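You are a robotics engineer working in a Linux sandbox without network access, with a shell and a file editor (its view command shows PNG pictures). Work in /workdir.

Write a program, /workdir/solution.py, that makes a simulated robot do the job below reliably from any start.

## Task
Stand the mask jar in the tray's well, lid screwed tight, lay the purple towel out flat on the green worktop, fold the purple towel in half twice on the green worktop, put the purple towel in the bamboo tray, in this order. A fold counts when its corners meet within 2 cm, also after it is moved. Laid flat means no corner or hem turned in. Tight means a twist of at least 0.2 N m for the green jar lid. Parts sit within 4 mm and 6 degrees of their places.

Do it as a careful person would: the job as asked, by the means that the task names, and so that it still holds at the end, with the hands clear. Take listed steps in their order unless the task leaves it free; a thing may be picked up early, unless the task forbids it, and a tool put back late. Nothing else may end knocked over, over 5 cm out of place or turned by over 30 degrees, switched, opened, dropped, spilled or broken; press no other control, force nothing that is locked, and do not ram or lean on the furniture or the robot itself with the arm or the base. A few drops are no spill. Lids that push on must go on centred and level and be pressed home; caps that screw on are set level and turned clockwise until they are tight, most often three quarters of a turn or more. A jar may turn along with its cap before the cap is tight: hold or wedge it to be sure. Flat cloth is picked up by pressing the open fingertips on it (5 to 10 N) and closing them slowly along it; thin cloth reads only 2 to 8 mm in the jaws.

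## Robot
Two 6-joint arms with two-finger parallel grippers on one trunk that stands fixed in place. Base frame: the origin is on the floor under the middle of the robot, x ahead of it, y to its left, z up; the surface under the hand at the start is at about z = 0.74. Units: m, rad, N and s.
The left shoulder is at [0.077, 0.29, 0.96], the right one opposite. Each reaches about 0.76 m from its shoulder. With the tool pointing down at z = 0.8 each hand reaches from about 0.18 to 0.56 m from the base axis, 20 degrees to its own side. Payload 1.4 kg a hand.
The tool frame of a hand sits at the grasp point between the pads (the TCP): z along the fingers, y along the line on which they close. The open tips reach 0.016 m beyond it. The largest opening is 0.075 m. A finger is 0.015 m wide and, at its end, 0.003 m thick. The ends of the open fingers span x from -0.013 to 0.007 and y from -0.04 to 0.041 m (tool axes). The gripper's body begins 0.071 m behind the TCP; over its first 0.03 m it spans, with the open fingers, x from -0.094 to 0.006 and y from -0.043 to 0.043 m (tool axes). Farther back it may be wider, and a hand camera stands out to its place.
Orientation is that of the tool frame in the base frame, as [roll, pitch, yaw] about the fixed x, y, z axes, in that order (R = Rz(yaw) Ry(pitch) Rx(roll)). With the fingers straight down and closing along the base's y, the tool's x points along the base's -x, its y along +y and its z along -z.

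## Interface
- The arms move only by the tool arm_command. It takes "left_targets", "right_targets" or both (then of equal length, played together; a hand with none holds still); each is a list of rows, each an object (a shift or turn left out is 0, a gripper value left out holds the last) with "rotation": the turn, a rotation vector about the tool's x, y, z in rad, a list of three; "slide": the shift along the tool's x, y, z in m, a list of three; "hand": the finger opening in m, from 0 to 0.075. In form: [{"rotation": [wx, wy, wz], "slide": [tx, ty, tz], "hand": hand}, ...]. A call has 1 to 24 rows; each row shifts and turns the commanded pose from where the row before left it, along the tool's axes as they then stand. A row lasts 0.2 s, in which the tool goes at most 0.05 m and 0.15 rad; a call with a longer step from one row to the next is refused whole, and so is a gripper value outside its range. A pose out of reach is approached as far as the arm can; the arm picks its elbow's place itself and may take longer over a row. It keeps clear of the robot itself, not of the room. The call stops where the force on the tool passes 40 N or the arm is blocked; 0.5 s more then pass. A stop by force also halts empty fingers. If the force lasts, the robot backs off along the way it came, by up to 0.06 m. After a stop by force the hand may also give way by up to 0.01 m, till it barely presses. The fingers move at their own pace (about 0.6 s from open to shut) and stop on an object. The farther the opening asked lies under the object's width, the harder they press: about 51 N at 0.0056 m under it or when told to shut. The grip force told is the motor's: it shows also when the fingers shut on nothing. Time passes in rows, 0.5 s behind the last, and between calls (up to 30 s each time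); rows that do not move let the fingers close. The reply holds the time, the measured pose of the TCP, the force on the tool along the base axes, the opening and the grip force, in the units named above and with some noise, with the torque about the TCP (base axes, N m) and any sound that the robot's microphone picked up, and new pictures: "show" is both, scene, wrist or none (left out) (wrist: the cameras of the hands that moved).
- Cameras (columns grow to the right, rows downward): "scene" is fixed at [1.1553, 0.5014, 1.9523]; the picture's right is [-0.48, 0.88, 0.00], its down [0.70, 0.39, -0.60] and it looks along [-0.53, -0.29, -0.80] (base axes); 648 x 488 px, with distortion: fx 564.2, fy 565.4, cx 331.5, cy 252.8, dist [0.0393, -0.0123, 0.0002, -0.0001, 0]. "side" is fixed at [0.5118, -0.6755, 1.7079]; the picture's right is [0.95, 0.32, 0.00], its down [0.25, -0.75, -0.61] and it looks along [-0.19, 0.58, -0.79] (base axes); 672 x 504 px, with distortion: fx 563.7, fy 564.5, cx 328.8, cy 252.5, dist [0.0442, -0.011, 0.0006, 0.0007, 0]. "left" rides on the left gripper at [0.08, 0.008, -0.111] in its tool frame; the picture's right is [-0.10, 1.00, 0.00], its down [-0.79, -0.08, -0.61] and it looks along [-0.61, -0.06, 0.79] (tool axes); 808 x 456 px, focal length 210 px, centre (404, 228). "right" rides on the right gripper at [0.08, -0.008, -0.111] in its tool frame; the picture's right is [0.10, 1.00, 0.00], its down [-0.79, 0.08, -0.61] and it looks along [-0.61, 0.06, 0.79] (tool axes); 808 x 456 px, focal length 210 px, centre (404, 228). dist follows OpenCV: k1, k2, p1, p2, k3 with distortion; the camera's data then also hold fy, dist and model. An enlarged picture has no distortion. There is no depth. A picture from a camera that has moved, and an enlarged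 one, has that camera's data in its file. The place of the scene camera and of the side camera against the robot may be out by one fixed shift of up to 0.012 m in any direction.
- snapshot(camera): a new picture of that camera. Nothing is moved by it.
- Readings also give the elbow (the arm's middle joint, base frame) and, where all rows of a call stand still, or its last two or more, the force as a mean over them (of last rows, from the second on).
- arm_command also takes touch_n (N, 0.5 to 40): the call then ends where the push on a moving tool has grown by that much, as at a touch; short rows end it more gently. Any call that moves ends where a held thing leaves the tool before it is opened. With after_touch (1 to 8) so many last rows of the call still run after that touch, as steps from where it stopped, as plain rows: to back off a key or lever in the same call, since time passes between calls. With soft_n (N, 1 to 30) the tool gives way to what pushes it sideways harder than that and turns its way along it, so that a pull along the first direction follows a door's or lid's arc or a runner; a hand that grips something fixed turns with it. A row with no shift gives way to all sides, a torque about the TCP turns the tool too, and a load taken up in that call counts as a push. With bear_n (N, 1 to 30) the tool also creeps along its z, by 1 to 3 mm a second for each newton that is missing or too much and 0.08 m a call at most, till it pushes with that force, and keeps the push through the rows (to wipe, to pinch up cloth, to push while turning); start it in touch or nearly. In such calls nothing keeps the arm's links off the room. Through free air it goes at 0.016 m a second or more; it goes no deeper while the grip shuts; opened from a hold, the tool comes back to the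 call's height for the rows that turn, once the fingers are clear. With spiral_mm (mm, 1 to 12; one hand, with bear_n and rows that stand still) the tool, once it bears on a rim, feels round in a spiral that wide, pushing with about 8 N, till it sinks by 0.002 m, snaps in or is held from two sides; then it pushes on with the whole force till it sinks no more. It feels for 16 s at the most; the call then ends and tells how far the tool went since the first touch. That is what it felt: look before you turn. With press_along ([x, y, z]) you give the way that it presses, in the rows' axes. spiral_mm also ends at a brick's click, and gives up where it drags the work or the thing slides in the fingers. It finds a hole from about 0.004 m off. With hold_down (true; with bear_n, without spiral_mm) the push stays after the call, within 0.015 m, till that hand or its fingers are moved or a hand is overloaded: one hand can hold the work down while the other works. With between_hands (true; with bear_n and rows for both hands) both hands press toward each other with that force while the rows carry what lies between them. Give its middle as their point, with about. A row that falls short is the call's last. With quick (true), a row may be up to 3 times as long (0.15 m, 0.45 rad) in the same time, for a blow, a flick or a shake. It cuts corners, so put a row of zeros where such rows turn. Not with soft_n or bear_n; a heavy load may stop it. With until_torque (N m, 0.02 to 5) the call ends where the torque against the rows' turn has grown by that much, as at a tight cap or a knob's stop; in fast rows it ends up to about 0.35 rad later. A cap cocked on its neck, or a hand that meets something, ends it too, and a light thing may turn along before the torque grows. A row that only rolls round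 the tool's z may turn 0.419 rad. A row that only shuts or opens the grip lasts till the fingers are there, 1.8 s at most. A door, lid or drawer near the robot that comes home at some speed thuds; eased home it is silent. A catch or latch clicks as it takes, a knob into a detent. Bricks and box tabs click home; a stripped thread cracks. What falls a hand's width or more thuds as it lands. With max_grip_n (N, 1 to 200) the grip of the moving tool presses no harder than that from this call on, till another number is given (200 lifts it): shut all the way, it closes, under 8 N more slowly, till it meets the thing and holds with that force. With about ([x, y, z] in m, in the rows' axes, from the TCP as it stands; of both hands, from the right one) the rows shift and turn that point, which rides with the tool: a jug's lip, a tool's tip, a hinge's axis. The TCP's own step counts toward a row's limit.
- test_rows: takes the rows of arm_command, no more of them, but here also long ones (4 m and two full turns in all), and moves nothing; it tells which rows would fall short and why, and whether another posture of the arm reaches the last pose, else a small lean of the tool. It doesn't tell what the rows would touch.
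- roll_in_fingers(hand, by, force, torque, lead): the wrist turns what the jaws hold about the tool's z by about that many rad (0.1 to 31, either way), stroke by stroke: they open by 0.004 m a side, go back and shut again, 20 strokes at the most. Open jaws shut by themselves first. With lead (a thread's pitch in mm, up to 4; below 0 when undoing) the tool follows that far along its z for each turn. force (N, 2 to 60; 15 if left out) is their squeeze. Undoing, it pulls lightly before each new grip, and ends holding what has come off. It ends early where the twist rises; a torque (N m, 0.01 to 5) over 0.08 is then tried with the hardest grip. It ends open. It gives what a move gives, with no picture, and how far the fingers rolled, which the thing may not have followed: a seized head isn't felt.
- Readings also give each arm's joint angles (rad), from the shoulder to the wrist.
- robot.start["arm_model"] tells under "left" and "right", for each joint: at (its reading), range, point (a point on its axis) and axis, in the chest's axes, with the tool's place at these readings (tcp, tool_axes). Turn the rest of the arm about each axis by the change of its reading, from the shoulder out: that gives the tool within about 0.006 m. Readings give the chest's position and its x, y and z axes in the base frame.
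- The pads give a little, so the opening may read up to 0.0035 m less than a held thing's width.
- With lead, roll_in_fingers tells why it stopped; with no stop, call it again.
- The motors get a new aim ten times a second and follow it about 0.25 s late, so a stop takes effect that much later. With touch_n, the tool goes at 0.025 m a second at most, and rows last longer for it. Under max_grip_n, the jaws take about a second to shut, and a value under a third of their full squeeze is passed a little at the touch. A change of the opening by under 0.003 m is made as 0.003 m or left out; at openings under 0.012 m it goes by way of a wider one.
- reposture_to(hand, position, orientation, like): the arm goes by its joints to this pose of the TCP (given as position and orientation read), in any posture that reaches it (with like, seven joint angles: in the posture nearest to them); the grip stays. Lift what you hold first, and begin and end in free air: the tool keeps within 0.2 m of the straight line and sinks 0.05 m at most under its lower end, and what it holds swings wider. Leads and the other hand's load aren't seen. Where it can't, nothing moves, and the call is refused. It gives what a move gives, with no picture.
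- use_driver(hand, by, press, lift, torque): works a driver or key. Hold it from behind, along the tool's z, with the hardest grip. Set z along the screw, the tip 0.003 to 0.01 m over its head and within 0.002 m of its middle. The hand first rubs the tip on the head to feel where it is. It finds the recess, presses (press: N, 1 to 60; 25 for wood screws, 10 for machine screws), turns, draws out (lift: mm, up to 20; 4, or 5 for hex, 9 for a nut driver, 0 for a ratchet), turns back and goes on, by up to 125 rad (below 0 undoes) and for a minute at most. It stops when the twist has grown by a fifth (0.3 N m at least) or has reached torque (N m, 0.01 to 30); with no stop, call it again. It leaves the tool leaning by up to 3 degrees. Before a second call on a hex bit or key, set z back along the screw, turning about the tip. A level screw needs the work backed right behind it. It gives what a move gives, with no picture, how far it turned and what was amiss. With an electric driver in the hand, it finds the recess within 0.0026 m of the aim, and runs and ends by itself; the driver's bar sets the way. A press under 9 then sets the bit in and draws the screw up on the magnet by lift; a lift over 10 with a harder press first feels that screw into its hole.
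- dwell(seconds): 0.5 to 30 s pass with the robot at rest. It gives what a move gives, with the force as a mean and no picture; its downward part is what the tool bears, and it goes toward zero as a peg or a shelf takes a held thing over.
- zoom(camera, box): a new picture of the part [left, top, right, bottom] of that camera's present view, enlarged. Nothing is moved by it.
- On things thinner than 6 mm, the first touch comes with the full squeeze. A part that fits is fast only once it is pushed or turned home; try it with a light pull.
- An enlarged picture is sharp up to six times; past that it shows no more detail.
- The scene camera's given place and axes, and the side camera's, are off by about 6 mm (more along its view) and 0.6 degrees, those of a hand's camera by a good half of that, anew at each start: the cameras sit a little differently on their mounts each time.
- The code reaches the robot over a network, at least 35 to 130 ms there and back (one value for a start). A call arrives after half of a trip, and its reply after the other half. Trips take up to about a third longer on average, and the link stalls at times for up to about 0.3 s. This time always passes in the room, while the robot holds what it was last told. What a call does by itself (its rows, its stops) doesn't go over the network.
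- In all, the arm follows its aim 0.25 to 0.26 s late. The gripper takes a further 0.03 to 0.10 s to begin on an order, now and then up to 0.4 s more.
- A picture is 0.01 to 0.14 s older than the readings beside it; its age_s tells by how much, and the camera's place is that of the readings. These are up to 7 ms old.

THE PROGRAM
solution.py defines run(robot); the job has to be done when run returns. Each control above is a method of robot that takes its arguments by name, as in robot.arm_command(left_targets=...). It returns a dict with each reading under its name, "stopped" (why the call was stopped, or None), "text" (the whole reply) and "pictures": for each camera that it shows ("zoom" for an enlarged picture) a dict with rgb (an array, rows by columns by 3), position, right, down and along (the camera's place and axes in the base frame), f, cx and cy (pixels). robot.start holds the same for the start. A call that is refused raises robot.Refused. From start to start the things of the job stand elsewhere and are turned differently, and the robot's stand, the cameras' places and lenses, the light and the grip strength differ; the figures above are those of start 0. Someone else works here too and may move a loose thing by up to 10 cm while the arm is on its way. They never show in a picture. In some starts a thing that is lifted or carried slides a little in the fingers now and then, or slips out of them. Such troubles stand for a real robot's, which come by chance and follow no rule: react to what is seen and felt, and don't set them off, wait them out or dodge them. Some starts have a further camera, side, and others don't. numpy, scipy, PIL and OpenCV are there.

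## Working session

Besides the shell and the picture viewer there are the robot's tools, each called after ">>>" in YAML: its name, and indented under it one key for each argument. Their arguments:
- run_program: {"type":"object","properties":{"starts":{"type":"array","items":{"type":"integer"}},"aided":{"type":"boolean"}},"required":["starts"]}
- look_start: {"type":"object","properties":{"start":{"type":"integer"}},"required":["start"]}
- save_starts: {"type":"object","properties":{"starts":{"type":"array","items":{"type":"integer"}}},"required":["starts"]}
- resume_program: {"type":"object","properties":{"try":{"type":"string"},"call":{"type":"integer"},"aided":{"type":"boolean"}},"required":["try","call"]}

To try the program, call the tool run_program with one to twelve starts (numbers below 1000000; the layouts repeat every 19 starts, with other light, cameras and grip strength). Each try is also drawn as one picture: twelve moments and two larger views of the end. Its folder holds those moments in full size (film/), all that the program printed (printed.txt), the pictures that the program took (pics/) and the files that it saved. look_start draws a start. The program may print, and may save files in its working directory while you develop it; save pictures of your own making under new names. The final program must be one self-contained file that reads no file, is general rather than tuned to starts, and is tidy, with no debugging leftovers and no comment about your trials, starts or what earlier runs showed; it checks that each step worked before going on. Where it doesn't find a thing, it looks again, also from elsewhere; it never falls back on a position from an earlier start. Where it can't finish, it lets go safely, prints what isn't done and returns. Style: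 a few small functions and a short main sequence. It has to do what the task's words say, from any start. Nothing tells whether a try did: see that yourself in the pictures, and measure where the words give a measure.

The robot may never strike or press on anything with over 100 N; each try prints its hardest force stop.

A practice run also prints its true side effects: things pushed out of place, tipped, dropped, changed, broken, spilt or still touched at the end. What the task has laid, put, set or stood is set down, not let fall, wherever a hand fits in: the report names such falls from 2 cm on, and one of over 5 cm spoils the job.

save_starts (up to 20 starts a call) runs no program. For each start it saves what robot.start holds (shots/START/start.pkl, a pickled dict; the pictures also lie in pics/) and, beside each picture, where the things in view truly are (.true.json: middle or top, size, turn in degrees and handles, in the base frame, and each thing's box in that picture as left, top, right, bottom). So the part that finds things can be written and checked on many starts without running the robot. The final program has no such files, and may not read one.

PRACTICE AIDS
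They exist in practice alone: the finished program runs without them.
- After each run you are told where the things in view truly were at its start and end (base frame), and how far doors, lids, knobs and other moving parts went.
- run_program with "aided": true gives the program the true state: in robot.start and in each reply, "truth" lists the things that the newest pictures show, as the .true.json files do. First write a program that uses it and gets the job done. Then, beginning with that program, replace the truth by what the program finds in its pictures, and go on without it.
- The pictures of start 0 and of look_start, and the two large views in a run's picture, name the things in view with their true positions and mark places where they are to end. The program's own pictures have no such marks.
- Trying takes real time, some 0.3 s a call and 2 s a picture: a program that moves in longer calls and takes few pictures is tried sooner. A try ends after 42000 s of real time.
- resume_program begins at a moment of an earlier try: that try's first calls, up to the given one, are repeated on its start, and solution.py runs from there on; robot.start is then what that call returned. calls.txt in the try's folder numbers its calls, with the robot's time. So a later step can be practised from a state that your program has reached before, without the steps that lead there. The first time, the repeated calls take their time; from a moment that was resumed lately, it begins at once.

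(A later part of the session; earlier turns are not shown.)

```bash
cd /workdir/dev; cat parts/f_fold.py; cat parts/z_trace.py
```

```text
# ---------------------------------------------------------------- folding the towel

def find_corner(body, arm, point, way, height, reach=0.075):
    """Just where the corner is that points along a way and is expected within reach of a point."""
    view = look(body, arm, [at(point + 0.08 * corner, height) for corner in CORNERS])
    tip = Shape(body, [view], height, Grid(point - reach, point + reach, 0.0006)).tip(way)
    trace("corner", view, tip, height)
    if abs(tip - point).max() > 0.8 * reach:
        raise Failed("the towel isn't where it was seen")
    return tip


def ease(body, goals):
    """Brings the fingertips to their points, heights and axes, making up for how far the soft arms have stayed off."""
    poses = {arm: fingertips(*goal) for arm, goal in goals.items()}
    poses = {arm: [(place + arm.aimed[0] - arm.pose[0], axes)] for arm, (place, axes) in poses.items()}
    if body.move(poses, step=0.015, rest=2) or not all(map(holds_cloth, goals)):
        raise Failed("the towel was lost on the way")


def tips_place(arm):
    place, axes = arm.pose
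    return (place + TIP * axes[:, 2])[:2]


def first_fold(body, shape):
    """Takes both near corners, each with one finger on the worktop beside it, and turns them over onto the far ones."""
    angle, _, tips, _ = shape.survey()
    ahead, left = toward(angle), toward(angle + np.pi / 2)
    near, far = dict(zip(body.arms, tips[[3, 0]])), dict(zip(body.arms, tips[[2, 1]]))
    axes = {arm: facing(angle - arm.sign * np.pi / 2, 0, arm.sign * 0.06) for arm in body.arms}
    inset = {arm: 0.006 * ahead - arm.sign * 0.022 * left for arm in body.arms}
    body.travel({arm: fingertips(near[arm] + inset[arm], 0.06, axes[arm]) for arm in body.arms}, 0.1, hand=0.055, rest=2)
    near = {arm: find_corner(body, arm, near[arm], angle + arm.sign * 2.36, 0.006) for arm in body.arms}
    press_on(body, {arm: (near[arm] + inset[arm], axes[arm]) for arm in body.arms}, 0.055, 8)
    inset = {arm: tips_place(arm) - near[arm] for arm in body.arms}
    trace("inset", *inset.values())
    shut_on(body, body.arms)
    tail = {arm: inset[arm] @ ahead + 0.0255 - 0.0055 * arm.sign - 8 * max(0, 0.0043 - arm.gap) for arm in body.arms}
    axes = {arm: facing(-arm.sign * np.pi / 2) for arm in body.arms}
    edge, y = max(0.46, body.worktop.near + 0.2), tips[:, 1].mean()
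    half = norm(tips_place(body.left) - tips_place(body.right)) / 2 + 0.004
    lead(body, {arm: [(tips_place(arm), 0.025, axes[arm]), ([edge - 0.2, y + arm.sign * half], 0.095, axes[arm])] for arm in body.arms}, rest=2)
    far = {arm: np.array([edge, y + arm.sign * LENGTH / 2]) for arm in body.arms}
    for path in ((0.1, 0.089), (0.05, 0.074), (0.015, 0.044)), ():
        far = {arm: find_corner(body, arm, far[arm], arm.sign * 0.785, 0.007) for arm in body.arms}
        trace("far", tw(body))
        middle, across = np.mean(list(far.values()), axis=0), unit(far[body.left] - far[body.right])
        ahead = across[::-1] * [1, -1]
        goals = {arm: middle + (P2['y'] + arm.sign * (half - P2['slack']) + sum(inset.values()) @ left / 2) * across - tail[arm] * ahead
                 for arm in body.arms}
        axes = {arm: facing(heading(-arm.sign * across)) for arm in body.arms}
        if path:
            lead(body, {arm: [(goals[arm] - by * ahead, height, axes[arm]) for by, height in path] for arm in body.arms}, step=0.02, rest=2)
    ease(body, {arm: (goals[arm], 0.029, axes[arm]) for arm in body.arms})
    trace("landed", *(tips_place(arm) - goals[arm] for arm in body.arms), tw(body))
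    body.grip(body.arms, OPEN)
    trace("pairs", "open")
    body.move({arm: [shifted(arm.aimed, [*(0.04 * ahead), 0]), shifted(arm.aimed, [*(0.04 * ahead), 0.06])] for arm in body.arms}, step=0.015)
    trace("pairs", "FOLD1")


def profile(view, y):
    """How far forward and how high the cloth is that a view shows, taking it to lie in the upright plane at y."""
    rays = view.rays(np.argwhere(largest(ndimage.binary_opening(is_towel(view) & view.clear, iterations=2)))[:, ::-1])
    return (view.place + rays * (y - view.place[1]) / rays[:, 1:2] - TOP * UP).T[::2]


def overhang(body, corner):
    """How far forward of a corner the end in the right hand reaches."""
    view = look(body, body.left, surroundings(corner, 0.1))
    (x, height), (lower_x, lower_height) = profile(view, tips_place(body.right)[1]), profile(view, corner[1])
    beyond = max(x[height > 0.05], default=1) - max(lower_x[lower_height < 0.02], default=0)
    trace("beyond", beyond, view)
    if abs(beyond) > 0.04:
        raise Failed("the towel's ends were not seen together")
    return beyond


def bite(body):
    """How far the right hand's fingertips are from the edge and from the corner of the end that stands between them."""
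    tips = tips_place(body.right)
    view = look(body, body.left, surroundings(tips + [0.02, 0], 0.14, 0.08))
    (x, height), places = profile(view, tips[1]), tips[0] + np.arange(-0.02, 0.031, 0.002)
    tops = np.array([max(height[abs(x - place) < 0.001], default=0) for place in places])
    depth, width = (tops[0] + tops[-1]) / 2 - min(tops), max(x[height > 0.08], default=0) - places[tops < min(tops) + 0.004].mean()
    trace("bite", depth, width, min(tops), view)
    return depth, width


def take_end(body, shape):
    """The right hand pinches the strip's right end, with one finger on the worktop beside it."""
    arm, angle = body.right, shape.rectangle((WIDTH / 2, LENGTH))[1]
    corner, inset = shape.tip(angle - 1.1), 0.005 * toward(angle + np.pi / 2) - 0.055 * toward(angle)
    axes = facing(angle, 0.15, 0.1)
    body.travel({arm: fingertips(corner + inset, 0.07, axes)}, 0.1, hand=OPEN, rest=2)
    pinch(body, {arm: (find_corner(body, arm, corner, angle - 1.25, 0.007) + inset, axes)}, OPEN, 11, layers=2)


def turn_over(body, goal):
    axes = facing(0, 0.15)
    lead(body, {body.right: [(goal - [0, by], height, axes) for by, height in ((0.12, 0.14), (0.05, 0.094), (0.012, 0.055))]}, step=0.02, rest=2)


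def land(body, goal):
    """Lowers the turned end, and opens the upper finger: the end uncurls and leans on the lower one."""
    arm, axes = body.right, facing(0, 0.15, -0.7)
    lead(body, {arm: [(goal - [0, 0.008], 0.036, axes)]}, step=0.02, rest=2)
    ease(body, {arm: (goal, 0.026, axes)})
    trace("landed", tips_place(arm) - goal, goal); trace("stack", "held")
    body.go(arm, shifted(arm.aimed, -0.018 * axes[:, 1]), step=0.006, hand=(0.012, 0.05), rest=2)
    trace("stack", "open")


def second_fold(body, shape):
    """The right hand draws the strip toward itself and turns its end over. Pinched up, that end is curled;
    so it is let uncurl and taken again, and then laid on the other end while the left hand's camera watches."""
    take_end(body, shape)
    arm, axes = body.right, facing(0, 0.15)
    x, rim = tips_place(arm)[0], body.tray.middle[1] + 0.095
    lead(body, {arm: [(tips_place(arm), 0.025, axes), ([x, rim], 0.115, axes), ([x, rim - 0.05], 0.175, axes),
                      ([x, rim + 0.1], 0.14, axes)]}, rest=2)
    corner = find_corner(body, arm, np.array([x + 0.045, rim + 0.255]), 0.785, 0.013)
    goal = corner - [0.063, 0.05]
    turn_over(body, goal)
    land(body, goal)
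    body.go(arm, shifted(arm.aimed, 0.018 * arm.aimed[1][:, 1]), step=0.006, hand=(0.05, 0.014), rest=0)
    shut_on(body, [arm])
    lead(body, {arm: [(goal - [0, 0.035], 0.07, axes), (goal - [0, 0.065], 0.1, axes)]})
    body.travel({body.left: (at(corner + [-0.04, 0.12], 0.18), facing(-np.pi / 2, 0.35))}, 0.1, hand=OPEN, rest=2)
    depth, width = bite(body)
    corner = find_corner(body, arm, corner, 0.95, 0.013, 0.035)
    goal = corner - [width + P2['w'], depth + P2['d']]
    body.go(body.left, (at(corner + [-0.035, 0.17], 0.08), facing(-np.pi / 2, 0.45)), rest=0)
    turn_over(body, goal)
    overhang(body, corner)
    body.go(body.left, shifted(body.left.aimed, [0, 0.1, 0.02]), rest=0)
    land(body, goal)
    body.go(arm, shifted(arm.aimed, [0, 0.04, 0.005]), shifted(arm.aimed, [0, 0.05, 0.06]), step=0.015)
    trace("stack", "FOLD2")


# ---------------------------------------------------------------- putting the towel in the tray

def shove(body, start, goal, yaws, layers=4):
    """Presses on the folded towel and slides it from one point and yaw to another."""
    arm = body.right
    press_on(body, {arm: (start, facing(yaws[0]))}, OPEN, 5, layers)
    body.go(arm, *(pressing(arm, point, facing(yaw), 5, layers) for point, yaw in zip(np.linspace(start, goal, 5), np.linspace(*yaws, 5))),
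            step=0.02)
    body.go(arm, raised(arm.aimed, 0.08))
    trace("stack", "SHOVED")


def draw_into_tray(body, middle):
    """Takes the folded towel by its closed side and draws it over the rim."""
    arm, tray, angle = body.right, body.tray, body.closed + np.pi / 2
    point = middle + (PACKET[0] / 2 - 0.021) * toward(body.closed) - 0.03 * toward(angle)
    pinch(body, {arm: (point, facing(angle, 0, 0.15))}, OPEN, 12, layers=2)
    goal, axes = tray.hollow - 0.018 * tray.along, facing(tray.angle - 0.12)
    way = ((0.16, 0.06), (0.12, 0.073), (0.06, 0.077), (0.02, 0.07), (-0.032, 0.035))
    lead(body, {arm: [(point, 0.025, facing(angle)), *((goal + by * tray.left, height, axes) for by, height in way)]}, step=0.02, rest=2)
    trace("drawn", arm)
    body.grip([arm], OPEN)
    body.go(arm, *(shifted(arm.aimed, [*(-0.03 * tray.left), height]) for height in (0.012, 0.08)), step=0.015)
    trace("stack", "END")


def stow_step(body, shape):
    """Takes the next step in putting the folded towel in the tray; gives whether it lies there."""
    tray, (corners, angle) = body.tray, shape.rectangle(PACKET)
    middle, beside = corners.mean(0), tray.hollow + 0.24 * tray.left
    body.closed += wrap(2 * (angle - body.closed)) / 2
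    swing = wrap(tray.angle - np.pi / 2 - body.closed)
    over = (abs((shape.outline - tray.hollow) @ np.c_[tray.along, tray.left]) - HOLLOW / 2).max()
    trace("stow", over, middle - tray.hollow, swing)
    if over < 0.003:
        return True
    if norm(middle - tray.hollow) < 0.06:
        shove(body, middle, tray.hollow, (0, swing), layers=6)
    elif tray.outside(shape.outline).min() < -0.01:
        body.folds = 0
    elif norm(middle - beside) < 0.03 and abs(swing) < 0.2:
        draw_into_tray(body, middle)
    else:
        shove(body, middle, beside, (np.pi / 4 - swing / 2, np.pi / 4 + swing / 2))
        body.closed += swing
    return False


# ---------------------------------------------------------------- the job

def towel_step(body):
    """Looks how the towel lies and takes the next step; gives whether it lies in the tray, folded twice."""
    shape = see_towel(body, (0.004, 0.008, 0.015)[body.folds])
    if body.folds and abs(shape.size() - (STRIP, PACKET)[body.folds - 1]).max() > 0.02:
        print("The fold is not true: the towel is spread out again.")
        trace("REDO", shape.size())
        body.folds = 0
    if body.folds == 2:
        return stow_step(body, shape)
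    if body.folds == 1:
        second_fold(body, shape)
        body.folds, body.closed = 2, np.pi
        return False
    if lies_flat(body, shape):
        trace("FLAT")
        first_fold(body, shape)
        body.folds = 1
    else:
        spread_step(body, shape)
    return False


def persist(body, step, tidy, times):
    """Repeats a step till it says that its part of the job is done; gives whether it did."""
    body.troubled = untidy = False
    for _ in range(times):
        try:
            if untidy:
                tidy(body)
            untidy = False
            if step(body):
                return True
        except (Failed, body.robot.Refused) as mishap:
            print("Trying again:", mishap)
            trace("FAILED", mishap)
            body.troubled = untidy = True
    with suppress(Failed, body.robot.Refused):
        tidy(body)
        rest(body)
    return False


PARTS = [("finding the worktop and the tray", survey, rest, 3),
         ("screwing the lid tight and standing the jar in the well", jar_step, put_back, 16),
         ("laying the towel flat, folding it twice and putting it in the tray", towel_step, lay_down, 50),
         ("making sure that the jar still stands in the well", jar_step, put_back, 5)]


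def run(robot):
    body = Body(robot)
    for number, (_, *how) in enumerate(PARTS):
        if not persist(body, *how):
            print("Not done:", "; ".join(part[0] for part in PARTS[number:]))
            return
    print("The closed jar stands in the well, and the folded towel lies in the tray.")


def trace(*things):
    pass
P2=dict(w=0.006,d=-0.006,y=0.009,slack=0.0)
```

```bash
cd /workdir/dev; cat parts/a_motion.py parts/e_towel.py
```

```text
"""Close the mask jar and stand it in the tray's well; spread the towel, fold it twice and lay it in the tray."""
from contextlib import suppress
from functools import cached_property
from itertools import combinations

import cv2
import numpy as np
from scipy import ndimage
from scipy.optimize import least_squares
from scipy.spatial.transform import Rotation

TOP = 0.74                      # height of the worktop
BAR = 0.15                      # how far forward the robot's own frame reaches
TIP = 0.016                     # how far the fingertips reach beyond the TCP
OPEN = 0.075
JOINTS = [0, 1, 3, 4, 5, 6]     # the readings that belong to real joints
STRAIGHTEST = 0.55              # the least elbow reading that is used
UP = np.array([0.0, 0.0, 1.0])
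CORNERS = np.array([[-1, -1], [1, -1], [1, 1], [-1, 1]])        # near right, far right, far left, near left
CAMERA = np.array([0.08, 0.0, -0.111])      # in the tool's axes, like the corners of the gripper's body, camera and wrist
HAND = np.array([[x, side * y, z] for side in (-1, 1) for x, y, z in (
    (-0.096, 0.05, -0.07), (-0.096, 0.05, -0.11), (0.1, 0.03, -0.098), (0.1, 0.03, -0.13), (-0.08, 0.03, -0.24))])


class Failed(Exception):
    """A step could not be done."""


# ---------------------------------------------------------------- geometry

def turn(vector):
    return cv2.Rodrigues(np.asarray(vector, float))[0]


def turn_between(first, second):
    return Rotation.from_matrix(second @ first.T).as_rotvec()


def facing(yaw=0.0, pitch=0.0, roll=0.0):
    """Fingers down, the camera looking toward yaw; pitch swings the fingertips that way."""
    return turn([0, 0, yaw]) @ turn([0, -pitch, 0]) @ turn([roll, 0, 0]) @ np.diag([-1.0, 1.0, -1.0])


def at(point, height):
    """The place that lies by height over the worktop at a point of it."""
    return np.array([point[0], point[1], TOP + height])


def norm(vector):
    return np.linalg.norm(vector, axis=-1)


def unit(vector):
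    return vector / np.maximum(norm(vector), 1e-9)[..., None]


def heading(vector):
    return np.arctan2(vector[1], vector[0])


def toward(angle):
    return np.array([np.cos(angle), np.sin(angle)])


def wrap(angle):
    return (angle + np.pi) % (2 * np.pi) - np.pi


def shifted(pose, shift):
    return pose[0] + shift, pose[1]


def backed_off(pose, by):
    return shifted(pose, -by * pose[1][:, 2])


def raised(pose, height):
    return shifted(pose, max(0, TOP + height - pose[0][2]) * UP)


def in_front(pose):
    """The pose, moved out to where the hand can turn clear of the robot's frame."""
    return shifted(pose, [max(0, BAR + 0.12 - pose[0][0]), 0, 0])


def square_up(matrix):
    u, _, v = np.linalg.svd(matrix)
    return u @ v


# ---------------------------------------------------------------- arms

class Arm:
    """One arm's kinematics, with the errors of its readings: joint zeros, base place and tilt, camera mount."""

    def __init__(self, side, start):
        model = start["arm_model"][side]
        chest = np.array(start["chest position"])
        self.side, self.sign = side, 1 if side == "left" else -1
        self.zero = np.array(model["at"])[JOINTS]
        self.limits = np.array(model["range"])[JOINTS]
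        self.points = np.array(model["point"])[JOINTS] + chest
        self.axes = unit(np.array(model["axis"])[JOINTS])
        self.tool = np.array(model["tcp"]) + chest, square_up(np.array(model["tool_axes"]).T)
        self.errors = np.zeros(17)
        self.read(start)
        self.aim, self.lost, self.load = self.measured, False, None

    def read(self, reply):
        self.reply = reply
        self.joints = np.array(reply[self.side + "_joint angles"])[JOINTS]
        self.measured = (np.array(reply[self.side + "_position"]),
                         Rotation.from_euler("xyz", reply[self.side + "_orientation"]).as_matrix())
        self.gap = reply[self.side + "_finger_gap"]

    def chain(self, joints):
        axes, shift, points, ways = np.eye(3), np.zeros(3), [], []
        for point, axis, angle in zip(self.points, self.axes, joints - self.zero):
            points.append(axes @ point + shift)
            ways.append(axes @ axis)
            step = turn(axis * angle)
            shift, axes = shift + axes @ (point - step @ point), axes @ step
        return axes @ self.tool[0] + shift, axes @ self.tool[1], np.array(points), np.array(ways)

    def corrected(self, joints, place, axes, errors, mount=False):
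        """Where a frame that rides on the hand truly is, given where it was read."""
        read, true = self.chain(joints), self.chain(joints + errors[:6])
        place, axes = read[1].T @ (place - read[0]), read[1].T @ axes
        if mount:
            place, axes = place + errors[11:14], turn(errors[14:17]) @ axes
        tilt = turn([*errors[9:11], 0])
        place = true[0] + true[1] @ place - self.points[0]
        return self.points[0] + errors[6:9] + tilt @ place, tilt @ true[1] @ axes

    @property
    def pose(self):
        return self.corrected(self.joints, *self.measured, self.errors)

    def solve(self, place, axes):
        """The joint readings at which the tool truly has this pose, or None where it is out of reach."""
        tilt = turn([*self.errors[9:11], 0])
        place, axes = self.points[0] + tilt.T @ (place - self.points[0] - self.errors[6:9]), tilt.T @ axes
        wrist = place - 0.044 * axes[:, 0] - 0.186 * axes[:, 2] - self.points[0]
        swing = heading(wrist)
        x, y, z = (turn([0, 0, -swing]) @ axes).T
        joints = np.array([-self.sign * swing, 0.5, 1.5, 1.0 - np.arctan2(z[0], -z[2]),
                           np.pi / 2 - self.sign * np.arcsin(z[1]), self.sign * np.arctan2(-x[1], y[1])])
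        for _ in range(30):
            now, now_axes, points, ways = self.chain(joints)
            miss = np.r_[place - now, turn_between(now_axes, axes)]
            if norm(miss) < 1e-5:
                joints = joints - self.errors[:6]
                inside = (joints > self.limits[:, 0] + 0.04) & (joints < self.limits[:, 1] - 0.04)
                return joints if inside.all() and joints[2] > STRAIGHTEST else None
            slope = np.c_[np.cross(ways, now - points), ways].T
            step = np.linalg.solve(slope.T @ slope + 1e-6 * np.eye(6), slope.T @ miss)
            joints = joints + step * min(1.0, 0.4 / abs(step).max())
        return None

    def reaches(self, *poses):
        return all(self.solve(*pose) is not None for pose in poses)

    def lean(self, place, axes):
        """The axes with the fingertips swung outward or inward no more than it takes to reach the place."""
        out = unit((place - self.points[0]) * [1, 1, 0])
        for angle in np.r_[0:1.7:0.04, -0.04:-0.8:-0.04]:
            if self.reaches((place + 0.012 * angle * out, swung := turn(angle * np.cross(out, UP)) @ axes), (place, swung)):
                return swung
        raise Failed(f"the {self.side} hand can't reach {np.round(place, 2)}")

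    def command(self, pose):
        """What the arm has to be told for the tool to take a true pose."""
        return self.chain(self.solve(pose[0], self.lean(*pose)))[:2]

    @property
    def aimed(self):
        return self.corrected(self.joints, *self.aim, self.errors)

    def give(self, place, force):
        """How far below a surface the soft arm has to be aimed to press on it with this force."""
        return force * max(0.25, norm(place[:2] - self.points[1, :2])) ** 2 / 60


def blend(first, second, share):
    return first[0] + share * (second[0] - first[0]), turn(share * turn_between(first[1], second[1])) @ first[1]


def fill_in(paths, step, swing):
    """The arms' paths with poses put between, so that they keep pace and go by no more than step and swing at a time."""
    poses = {arm: [path[0]] for arm, path in paths.items()}
    for goals in zip(*paths.values()):
        legs = {arm: (poses[arm][-1], goal) for arm, goal in zip(paths, goals)}
        count = max(max(norm(goal[0] - last[0]) / step, norm(turn_between(last[1], goal[1])) / swing) for last, goal in legs.values())
        count = int(np.ceil(count - 0.01))
        for arm, leg in legs.items():
            poses[arm] += [blend(*leg, (i + 1) / count) for i in range(count)]
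    return poses


def rows_through(poses):
    return [{"slide": ((goal[0] - place) @ axes).tolist(), "rotation": (turn_between(axes, goal[1]) @ axes).tolist()}
            for (place, axes), goal in zip(poses, poses[1:])]


class Body:
    """The robot, moved in true poses, and what it knows of the job."""

    def __init__(self, robot):
        self.robot, self.reply = robot, robot.start
        self.left, self.right = self.arms = Arm("left", robot.start), Arm("right", robot.start)
        self.worktop, self.tray, self.views = None, None, []
        self.troubled = False       # whether the last step went wrong
        self.tight = False          # whether the lid has been screwed tight
        self.tried = []             # for each time the towel was laid out: how much of it lay open, and the edge taken
        self.folds = 0
        self.closed = np.pi         # the way that the folded towel's closed long side looks

    def other(self, arm):
        return self.right if arm is self.left else self.left

    def take(self, reply):
        self.reply = reply
        for arm in self.arms:
            arm.read(reply)
        return reply

    def send(self, rows, **options):
        """Plays rows for one or both arms; gives why they were cut short, or None."""
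        for first in range(0, max(map(len, rows.values())), 24):
            targets = {arm.side + "_targets": part[first:first + 24] for arm, part in rows.items()}
            try:
                reply = self.take(self.robot.arm_command(**targets, **options))
                stopped = reply["stopped"] or "approached as far as" in reply["text"]
            except self.robot.Refused as refusal:
                stopped = str(refusal)
            if stopped:
                for arm in self.arms:
                    arm.aim, arm.lost = arm.measured, True
                return stopped
        return None

    def move(self, paths, step=0.035, hand=None, rest=1, **options):
        """Takes the arms through their poses together. hand: an opening, or those at the start and the end."""
        paths = fill_in({arm: [arm.aimed, *path] for arm, path in paths.items()}, step, step / 0.27)
        paths = fill_in({arm: [arm.aim, *map(arm.command, path[1:])] for arm, path in paths.items()}, 0.049, 0.147)
        rows = {arm: rows_through(path) for arm, path in paths.items()}
        for arm, part in rows.items():
            arm.aim = paths[arm][-1]
            if hand is not None:
                for row, opening in zip(part, np.linspace(*np.broadcast_to(hand, 2), len(part) + 1)[1:]):
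                    row["hand"] = float(opening)
        return self.send({arm: part + [{}] * rest for arm, part in rows.items()}, **options)

    def go(self, arm, *poses, **options):
        return self.move({arm: poses}, **options)

    def grip(self, arms, opening, force=200):
        return self.send({arm: [{"hand": opening}] for arm in arms}, max_grip_n=force)

    def settle(self, arm, *poses):
        """Goes through the poses, each time making up for how far the soft arm stayed off the one before."""
        for place, axes in poses:
            aimed, now = arm.aimed, arm.pose
            if self.go(arm, (place + aimed[0] - now[0], aimed[1] @ now[1].T @ axes), step=0.02, rest=2):
                raise Failed(f"the {arm.side} hand met something")

    def travel(self, goals, height=0.14, **options):
        """Takes the hands up to a height, across, and down to their goals."""
        for arm in goals:
            if arm.lost:
                self.renew_aim(arm)
        ways = {arm: [raised(arm.aimed, 0.07), in_front(raised(arm.aimed, height)), in_front(raised(goal, height)),
                      raised(goal, 0.07), goal] for arm, goal in goals.items()}
        if self.move(ways, **options):
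            raise Failed("a hand was stopped on its way")

    def renew_aim(self, arm):
        """After a stop the commanded pose isn't known exactly: this takes the hand into free air and sets it anew."""
        self.go(arm, in_front(raised(arm.aimed, 0.09)))
        angles = Rotation.from_matrix(arm.aim[1]).as_euler("xyz")
        try:
            self.take(self.robot.reposture_to(hand=arm.side, position=arm.aim[0].tolist(), orientation=angles.tolist(),
                                              like=self.reply[arm.side + "_joint angles"]))
            arm.lost = False
        except self.robot.Refused:
            arm.aim = arm.measured

    def fits(self, arm, *poses):
        """Whether the arm reaches the poses with its hand clear of the furniture, the tray and the robot itself."""
        corners = np.concatenate([place + HAND @ axes.T - TOP * UP for place, axes in poses])
        x, y, height = corners.T
        beyond = np.maximum(y - self.worktop.left, self.worktop.right - y)
        needed = np.select([x > self.worktop.far - 0.01, beyond > 0.12, beyond > 0, norm(corners[:, :2] - self.tray.well) < 0.065,
                            self.tray.outside(corners[:, :2]) < 0.02], [np.inf, 0.2, 0.09, 0.07, 0.038], 0.012)
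        if (height < needed).any() or not arm.reaches(*poses):
            return False
        if x.min() > BAR + 0.03 and min(norm(pose[0] - self.other(arm).pose[0]) for pose in poses) > 0.25:
            return True
        try:
            rows = rows_through([arm.aim, *map(arm.command, [in_front(poses[0]), *poses])])
        except Failed:
            return False
        return "short" not in self.robot.test_rows(**{arm.side + "_targets": rows})["text"]


# ---------------------------------------------------------------- seeing and pinching the towel

LENGTH, WIDTH = 0.435, 0.275
STRIP, PACKET = np.array([0.143, 0.445]), np.array([0.145, 0.228])     # what the towel covers when folded once and twice
HOLLOW = np.array([0.261, 0.18])                                       # the inside of the tray's big compartment
LAYER = 0.003                   # how much higher the pressed fingertips stay for each layer of cloth
LAYING = [(0, 1.06), (0.02, 0.95), (0.25, 0.84), (0.5, 0.65), (0.75, 0.38),
          (1, 0.07)]            # the hands' way in laying the towel out, as shares of their travel and of the hanging length


class Shape:
    """The part of the worktop that the towel covers, as some views show it."""

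    def __init__(self, body, views, height=0.004, grid=Grid(cell=0.0015)):
        towel = sum(grid.warp(view, is_towel(view) & view.clear, height) for view in views)
        bare = sum(grid.warp(view, is_worktop(view) | is_tray(view), height) for view in views)
        mask = (towel > 0.5) & (towel > 2.5 * bare - 0.5) & (body.worktop.room(grid.points) > 0.006)
        self.grid, self.mask = grid, ndimage.binary_fill_holes(largest(ndimage.binary_opening(mask)))
        self.doubt = 4 * towel * bare / np.maximum(towel + bare, 1) ** 2
< truncated lines 325-328 >
... if len(self.points) < 100:
            raise Failed("the towel was not found")

    def tip(self, way):
        """The point that lies farthest along a way."""
        reach = self.points @ toward(way)
        return self.points[(reach > reach.max() - 0.001) & (norm(self.points - self.points[reach.argmax()]) < 0.02)].mean(0)

    def bulk(self, tip, radius=0.05):
        """How wide the band round a tip is on which the views disagree: the thicker the cloth lies, the wider."""
        return self.doubt[norm(self.grid.points - tip) < radius].sum() * self.grid.cell ** 2 / (2 * radius)

    def size(self):
        return np.sort(norm(np.diff(box_round(self.outline)[:3], axis=0)))

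    def wedge(self, tip, radius=0.05):
        """The way from a tip into the cloth, and half the angle that the cloth fills there."""
        points = self.points[norm(self.points - tip) < radius]
        return heading(points.mean(0) - tip), len(points) * (self.grid.cell / radius) ** 2

    def inside(self, point, margin):
        """The nearest point that lies well within the cloth."""
        depth = ndimage.distance_transform_edt(self.mask) * self.grid.cell
        points = self.grid.points[depth >= min(margin, depth.max())]
        return points[norm(points - point).argmin()]

    def rectangle(self, size):
        """The corners and the turn of the rectangle of this size whose sides best follow the outline."""
        fits = []
        for angle in np.radians(np.arange(-90, 90, 2)):
            axes = turn([0, 0, angle])[:2, :2]
            local = self.outline @ axes
            for corner in CORNERS:
                middle = corner * (np.percentile(corner * local, 95, axis=0) - np.divide(size, 2))
                beyond = (abs(local - middle) - np.divide(size, 2)).max(1)
                score = np.exp(-(beyond / 0.012) ** 2).mean() - 2 * (beyond > 0.02).mean()
                fits.append((score, (middle + CORNERS * size / 2) @ axes.T, angle))
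        return max(fits, key=lambda fit: fit[0])[1:]

    def corner(self, way, near=0.035, far=0.1):
        """Where the two edges that run toward the tip along a way would meet."""
        tip = self.tip(way)
        offsets = self.outline - tip
        ring, side = (norm(offsets) > near) & (norm(offsets) < far), offsets @ toward(way + np.pi / 2) > 0
        normals, levels = [], []
        for points in self.outline[ring & side], self.outline[ring & ~side]:
            if len(points) < 10:
                return tip + 0.03 * toward(way)
            normals.append(np.linalg.svd(points - points.mean(0), full_matrices=False)[2][1])
            levels.append(normals[-1] @ points.mean(0))
        return np.linalg.lstsq(normals, levels, rcond=0.2)[0] if abs(np.dot(*normals)) < 0.5 else tip + 0.03 * toward(way)

    def survey(self):
        """For the towel spread out: its turn, its four tips, and how much is missing at each."""
        ideal, angle = self.rectangle((WIDTH, LENGTH))
        ways = angle + np.arctan2(*CORNERS.T[::-1])
        tips = np.array([self.tip(way) for way in ways])
        blunt = np.array([(self.corner(way) - tip) @ toward(way) for way, tip in zip(ways, tips)])
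        return angle, ideal, tips, np.maximum(blunt, norm(ideal - tips) - 0.025)


def see_towel(body, height=0.004):
    look_round(body)
    shape = Shape(body, body.views, height)
    trace("shape", shape, body.views)
    return shape


def holds_cloth(arm):
    return arm.gap > 0.0015


def postures(body, arm, points, yaw, slack=0.0, pitch=0.0):
    """The axes with which the hand can work at points of the worktop; first those nearest to a yaw and a pitch."""
    tries = [(abs(lean - pitch) + 0.8 * abs(swing), lean, yaw + swing) for lean in np.arange(-0.6, 0.81, 0.1)
             for swing in np.arange(-slack, slack + 0.01, 0.15)]
    for _, pitch, yaw in sorted(tries):
        axes = facing(yaw, pitch)
        if body.fits(arm, *((at(point + by * toward(outward(arm, point)), height), axes)
                            for point in np.reshape(points, (-1, 2)) for by, height in ((0.01, 0.05), (0, 0.018)))):
            yield axes


def reaching(body, arm, points, yaw, slack=0.0, pitch=0.0):
    return choose(postures(body, arm, points, yaw, slack, pitch), "reach the towel")


def fingertips(point, height, axes):
    """The tool's pose at which the middle between the fingertips lies at this height over a point."""
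    return at(point, height) - TIP * axes[:, 2], axes


def pressing(arm, point, axes, force, layers=1):
    return fingertips(point, 0.002 + LAYER * layers - arm.give(point, force), axes)


def press_on(body, spots, opening, force, layers=1):
    """Presses the open fingertips on the cloth at each hand's point and axes."""
    height = 0.002 + LAYER * layers
    body.travel({arm: fingertips(point, height + 0.025, axes) for arm, (point, axes) in spots.items()}, 0.1, hand=opening, rest=0)
    if body.move({arm: [fingertips(point, height + 0.012, axes), pressing(arm, point, axes, force, layers)]
                  for arm, (point, axes) in spots.items()}, step=0.015):
        raise Failed("a hand was stopped over the towel")


def shut_on(body, arms):
    body.grip(arms, 0, 30)
    trace("pinch", *arms)
    if not all(map(holds_cloth, arms)):
        raise Failed("the fingers missed the towel")


def pinch(body, spots, opening, force, layers=1):
    press_on(body, spots, opening, force, layers)
    shut_on(body, spots)


def lead(body, paths, **options):
    """Moves hands that hold the towel through their points, heights and axes."""
    stopped = body.move({arm: [fingertips(*one) for one in path] for arm, path in paths.items()}, **{"step": 0.025, **options})
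    if stopped or not ("hand" in options or all(map(holds_cloth, paths))):
        raise Failed("the towel was lost on the way")


def lay_down(body):
    """After a mishap: lays down what the hands still hold of the towel, and opens them."""
    for arm in body.arms:
        if arm.lost:
            body.renew_aim(arm)
    holding = [arm for arm in body.arms if holds_cloth(arm) and arm.gap < 0.025 and arm.pose[0][2] > TOP + 0.04]
    if holding:
        middle = work_place(body)
        body.move({arm: [raised(arm.aimed, 0.05), fingertips(middle + [0.03, arm.sign * 0.13], 0.12, facing()),
                         fingertips(middle + [0.08, arm.sign * 0.16], 0.015, facing())] for arm in holding}, step=0.025)
    body.grip(body.arms, OPEN)
    rest(body)


# ---------------------------------------------------------------- spreading the towel

def work_place(body):
    """Where the middle of the spread towel is to lie."""
    return np.array([max(0.275, body.worktop.near + 0.03) + WIDTH / 2, max(0.0, body.tray.middle[1] + 0.375)])


class Edge:
    """Two tips that are taken for the ends of one of the towel's edges. The hand from across the worktop takes the first."""

    def __init__(self, body, shape, tips):
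        self.middle, self.length = np.mean(tips, axis=0), norm(tips[0] - tips[1])
        first = body.left if self.middle[1] < work_place(body)[1] else body.right
        self.tips = dict(zip((first, body.other(first)), sorted(tips, key=lambda tip: norm(tip - first.points[0, :2]))))
        self.angle = wrap(heading(self.tips[body.left] - self.tips[body.right]) - np.pi / 2)
        self.side = np.sign((self.middle - shape.points.mean(0)) @ toward(self.angle))      # 1: far edge, -1: near edge
        self.kind = self.side if self.length > 0.31 else 0
        self.beyond = max(norm(tip - arm.points[0, :2]) for arm, tip in self.tips.items()) - 0.595      # the arms' reach
        self.slant = 0.9 * np.sign(self.angle - 0.2)        # how the hands are turned if they lay the towel out by a short edge


def likely_edge(body, shape):
    """The straight edge with the cleanest corners; one that has just failed to open the towel gives way to others."""
    tips = []
    for tip in sorted(map(shape.tip, np.radians(np.arange(0, 360, 15))), key=lambda tip: shape.wedge(tip)[1]):
        if all(norm(tip - other) > 0.04 for other, _ in tips):
            tips.append((tip, 5 * abs(shape.wedge(tip, 0.025)[1] - 1.05) + 1.4 * np.log(shape.bulk(tip) + 0.002)))
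    costs = {}
    for ends, flaws in (zip(*pair) for pair in combinations(tips, 2)):
        edge = Edge(body, shape, ends)
        excess = edge.length - (LENGTH if edge.kind else WIDTH) - 0.005
        crooked = norm(np.linspace(*ends, 20)[:, None] - shape.outline).min(1).mean()
        repeats = sum(kind == edge.kind and abs(share - shape.share) < 0.06 for share, kind in body.tried[-4:])
        gain = abs(edge.kind) * (12 * max(0, shape.share - 0.6) - 0.3 * edge.side)
        costs[edge] = sum(flaws) + max(-14 * excess, 290 * excess) + 55 * crooked + 2.5 * repeats + 2 * (edge.beyond > 0) - gain
    return choose(sorted(costs, key=costs.get), "take the towel")


def grip_spot(body, shape, arm, tip, side, slant):
    """Where, and with which axes, a hand pinches a tip as an end of the far (1) or near (-1) edge."""
    inward, half = shape.wedge(tip)
    swing = arm.sign * side * min(half, 0.9)
    point = tip + 0.037 * toward(inward + 0.44 * swing)
    trace("grip", point, wrap(inward + swing + arm.sign * np.pi / 2 - slant))
    return point, reaching(body, arm, point, wrap(inward + swing + arm.sign * np.pi / 2 - slant), slack=1.8)


def slide(body, shape, point, shift):
    """Presses on the towel near a point and slides it by a shift."""
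    point, layers = shape.inside(point, 0.035), 1 / max(shape.share, 0.3)
    arm = body.left if (point + shift / 2)[1] > 0 else body.right
    axes = reaching(body, arm, [point, point + shift], outward(arm, point), slack=0.6)
    press_on(body, {arm: (point, axes)}, 0.05, 6, layers)
    body.go(arm, *(pressing(arm, one, axes, 6, layers) for one in np.linspace(point, point + shift, 5)), step=0.02)
    trace("slid", point, shift, arm)


def take_edge(body, shape, edge, slant):
    """Pinches both ends of an edge; where the hands lack room, the first one draws its end aside. Gives how far apart they are."""
    (first, tip), (second, other) = edge.tips.items()
    point, axes = grip_spot(body, shape, first, tip, edge.side, slant)
    pinch(body, {first: (point, axes)}, 0.045, 8)
    if first.sign * (point - other)[1] < 0.22:
        aside = first.sign * toward(np.clip(edge.angle, -0.5, 0.5) + np.pi / 2)
        point = np.clip(other + aside * (edge.length - 0.025 if edge.length > 0.22 else 0.34), [0.3, -1], [0.53, 1])
        lead(body, {first: [(first.aimed[0][:2], 0.04, axes), (point, 0.04, facing())]})
        body.travel({second: (at(other + [0, second.sign * 0.05], 0.18), facing())}, rest=2)
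        way, shape = shape.wedge(other)[0] + np.pi, Shape(body, [look(body, second)], grid=Grid(other - 0.17, other + 0.17, 0.0015))
        other = shape.tip(way)
        trace("shape", shape, [look(body, second)])
    other, axes = grip_spot(body, shape, second, other, edge.side, slant)
    pinch(body, {second: (other, axes)}, 0.045, 8)
    return norm(point - other)


def stretch(body, y, apart):
    """Lifts the towel, and moves the hands apart till the edge between them is taut; gives how far apart they are then."""
    apart = np.clip(apart - 0.04, 0.17, 0.38)
    lead(body, {arm: [(arm.aimed[0][:2], 0.06, arm.aimed[1]), ([0.42, y + arm.sign * apart / 2], 0.2, facing())] for arm in body.arms})
    for apart in np.arange(apart, 0.42, 0.02):
        lead(body, {arm: [([0.4, y + arm.sign * apart / 2], 0.29, facing())] for arm in body.arms}, rest=2)
        lag = sum(arm.sign * (arm.aimed[0] - arm.pose[0])[1] for arm in body.arms)
        if lag > 0.018:
            break
    trace("stretch", apart, lag, body.left.gap, body.right.gap)
    return apart - lag + 0.008


def lay_along(body, start, end, hang, across, stroke):
    """Lets the towel hang over one place and lays it toward another. across leads from these to the left hand.
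    As they open, the fingers stroke the corners flat, outward and by stroke."""
    for steps in LAYING[:1], LAYING[1:]:
        lead(body, {arm: [(start + by * (end - start) + arm.sign * across, share * hang, facing()) for by, share in steps]
                    for arm in body.arms}, step=0.04, rest=3)
    body.move({arm: [pressing(arm, end + arm.sign * across, facing(), 3)] for arm in body.arms}, step=0.01)
    body.move({arm: [pressing(arm, end + arm.sign * 1.15 * across + stroke, facing(), 3)] for arm in body.arms},
              step=0.005, hand=(0.004, 0.06))


def lay_out(body, shape, edge):
    """Lifts the towel by an edge and lays it down, drawing it on a little so that nothing stays tucked under."""
    x, y = work_place(body)
    half = stretch(body, y, take_edge(body, shape, edge, edge.slant * (0.22 < edge.length < 0.31))) / 2
    if half < 0.135:
        leftward = edge.side * edge.slant > 0
        start, end = np.c_[[0.35, 0.4], (y - 0.25, min(0.29, y + 0.22)) if leftward else (0.32, y - 0.15)]
        lay_along(body, start, end, 0.39, half * toward(edge.slant + np.pi / 2), 0.025 * unit(end - start))
    else:
        start, end = np.c_[(x - 0.155, x + 0.17) if edge.side > 0 else (0.65, x - 0.125), [y, y]]
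        lay_along(body, start, end, 0.26, np.array([0, half]), 0)


def fetch(body, shape):
    """Lifts the towel off the tray and lays it on the worktop."""
    arm, place = body.right, work_place(body)
    point = shape.inside(place - [0.1, 0], 0.03)
    pinch(body, {arm: (point, reaching(body, arm, point, 0, slack=1.2))}, 0.045, 8, layers=4)
    lead(body, {arm: [(point, 0.1, facing()), (point + [0.03, 0], 0.36, facing()), (place - [0.05, 0], 0.3, facing()),
                      (place + [-0.03, 0.1], 0.04, facing(0.8, 0.4))]})
    body.grip([arm], OPEN)


def lies_flat(body, shape):
    """Whether the towel lies where it is to be folded, with no corner or hem turned in."""
    if shape.share < 0.995 - 0.005 * min(3, sum(share > 0.97 for share, _ in body.tried)):
        return False
    angle, ideal, _, missing = shape.survey()
    trace("survey", angle, missing, ideal.mean(0) - work_place(body))
    return missing.max() < 0.011 and abs(angle) < 0.2 and norm(ideal.mean(0) - work_place(body) - [0.025, 0]) < 0.055


def spread_step(body, shape):
    """Takes the step that brings the towel nearer to lying flat. A heap is first taken by its two far tips."""
    if (body.tray.outside(shape.points) < 0).mean() > 0.15:
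        return fetch(body, shape)
    heap = shape.share < 0.45 and not body.tried
    edge = Edge(body, shape, [shape.tip(np.pi / 4), shape.tip(-np.pi / 4)]) if heap else likely_edge(body, shape)
    trace("edge", edge.length, edge.angle, edge.side, edge.beyond)
    if edge.beyond > 0:
        point = edge.middle + 0.05 * unit(shape.points.mean(0) - edge.middle)
        return slide(body, shape, point, min(edge.beyond + 0.05, 0.2) * unit([0.25, 0] - edge.middle))
    body.tried.append((shape.share, edge.kind))
    return lay_out(body, shape, edge)
```

```bash
cd /workdir/dev; cat ft.py ft1.py; cat exp73.py; ls /workdir | head; ls /workdir/tries | tail -5
```

```text
import sys,re,glob,numpy as np
# fold table: layers b,s,t,u (bottom..top) relative to bottom; along/across outward
np.set_printoptions(linewidth=200,suppress=True,precision=0)
def C(l): return np.array(re.findall(r'\[(-?\d+) (-?\d+) (-?\d+)\]',l[l.index('[['):])[:4],float)
def sp(c): return max(np.linalg.norm(c[i,:2]-c[j,:2]) for i in range(4) for j in range(i))
rows=[]
for f in sorted(sum((glob.glob(f'/workdir/runs/{p}_start*/dev.txt') for p in sys.argv[1:]),[])):
    c=None;st=None
    for l in open(f):
        w=l.split()
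        if len(w)<2: continue
        if w[1]=='FLAT':
            d=c[:,:2]-c[:,:2].mean(0);o=[np.argmax(d@k) for k in([1,1],[-1,1],[-1,-1],[1,-1])];R={}
        elif w[1] in('FOLD1','FOLD2','END'): st=w[1]
        elif w[1]=='shape' and '[[' in l:
            c=C(l)
            if st and 'o' in dir():
                k=c[o];R[st]=k
                if st=='END' and len(R)==3:
                    a,b,e=R['FOLD1'],R['FOLD2'],R['END']
                    r=np.r_[(a[1]-a[0])[:2],(a[2]-a[3])[:2],(b[1:]-b[0])[:,1],(b[1:]-b[0])[:,0],sp(b),-(e[1:]-e[0])[:,0],(e[1:]-e[0])[:,1],sp(e)]
                    rows.append(r);print(f.split('/')[-2].replace('_start','/'),('L%3d%3d R%4d%3d | al%3d%4d%4d ac%4d%4d%4d =%2d | al%3d%4d%4d ac%4d%4d%4d =%2d'%tuple(r.round())))
            st=None
F='L%3d%3d R%4d%3d | al%3d%4d%4d ac%4d%4d%4d =%2d | al%3d%4d%4d ac%4d%4d%4d =%2d'
print('mean  ',F%tuple(np.mean(rows,0).round()));print('sd    ',F%tuple(np.std(rows,0).round()))
import sys,re,glob,numpy as np
def C(l): return np.array(re.findall(r'\[(-?\d+) (-?\d+) (-?\d+)\]',l[l.index('[['):])[:4],float)
def V(l): return [np.array(x.split(),float) for x in re.findall(r'\[([-\d. ]+)\]',l)]
rows=[]
for f in sorted(sum((glob.glob(f'/workdir/runs/{p}_start*/dev.txt') for p in sys.argv[1:]),[])):
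    st=None
    for l in open(f):
        w=l.split()
        if len(w)<2 or w[0]=='!': continue
        if w[1]=='shape' and '[[' in l:
            c=C(l)
            if st=='FOLD1':
                k=c[o];out='';r=[]
                for i,(t,b) in enumerate(((1,0),(2,3))):
                    x=[(k[t]-k[b])[0],k[t,0]-seen[4+i][0],seen[4+i][0]-k[b,0],seen[i][0]-c0[t,0],ins[i][0],P[i][0],P[i][1],ld[t,0]-seen[4+i][0],ld[t,2],k[t,2],ld[b,2]]
                    out+=' |%4d=%4d%4d near%3d ins%3d F%3d gap%4.1f held%4d z%3d end z%3d bz%2d'%tuple(x);r+=x
                rows.append(r);print(f.split('/')[-2].replace('_start','/'),out,'x0 %d a%3d'%(c0[1:3,0].mean(),c0[1,0]-c0[2,0]))
            st=None
        elif w[1]=='FLAT':
            d=c[:,:2]-c[:,:2].mean(0);o=[np.argmax(d@k) for k in([1,1],[-1,1],[-1,-1],[1,-1])];seen=[];c0=c[o];st='F'
        elif st and w[1]=='corner': seen.append(V(l)[0])
        elif st and w[1]=='inset': ins=V(l)
        elif st and w[1]=='pinch': P=np.array(re.findall(r'Fz (\S+) gap (\S+)',l),float)
        elif st and w[1]=='landed': ld=C(l)[o]
        elif w[1]=='FOLD1': st='FOLD1'
np.set_printoptions(linewidth=200,suppress=True,precision=1)
print(np.mean(rows,0));print(np.std(rows,0))
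Q=dict(cycles=3)
def run(robot):
    t=time.time()
    try:
        b=begin(robot);k=int(abs(b.left.errors[1])*1e6)
        if not b.tight: say('JAR DONE',persist(b,jar_step,put_back,16))
        for i in range(Q['cycles']):
            s=(0,.004,.008)[(k+i)%3];P2.update(slack=s,y=.01+s/2);say(b.robot.n,'PARAMS',P2)
            say('TOWEL DONE',persist(b,towel_step,lay_down,20));b.folds=0;b.tried=[]
            if b.robot.n>650: break
        say('wall',time.time()-t,b.reply['t'])
    except Exception:
        import traceback;say(traceback.format_exc())
dev
pics
runs
shots
solution.py
start0ls: cannot access '/workdir/tries': No such file or directory
```

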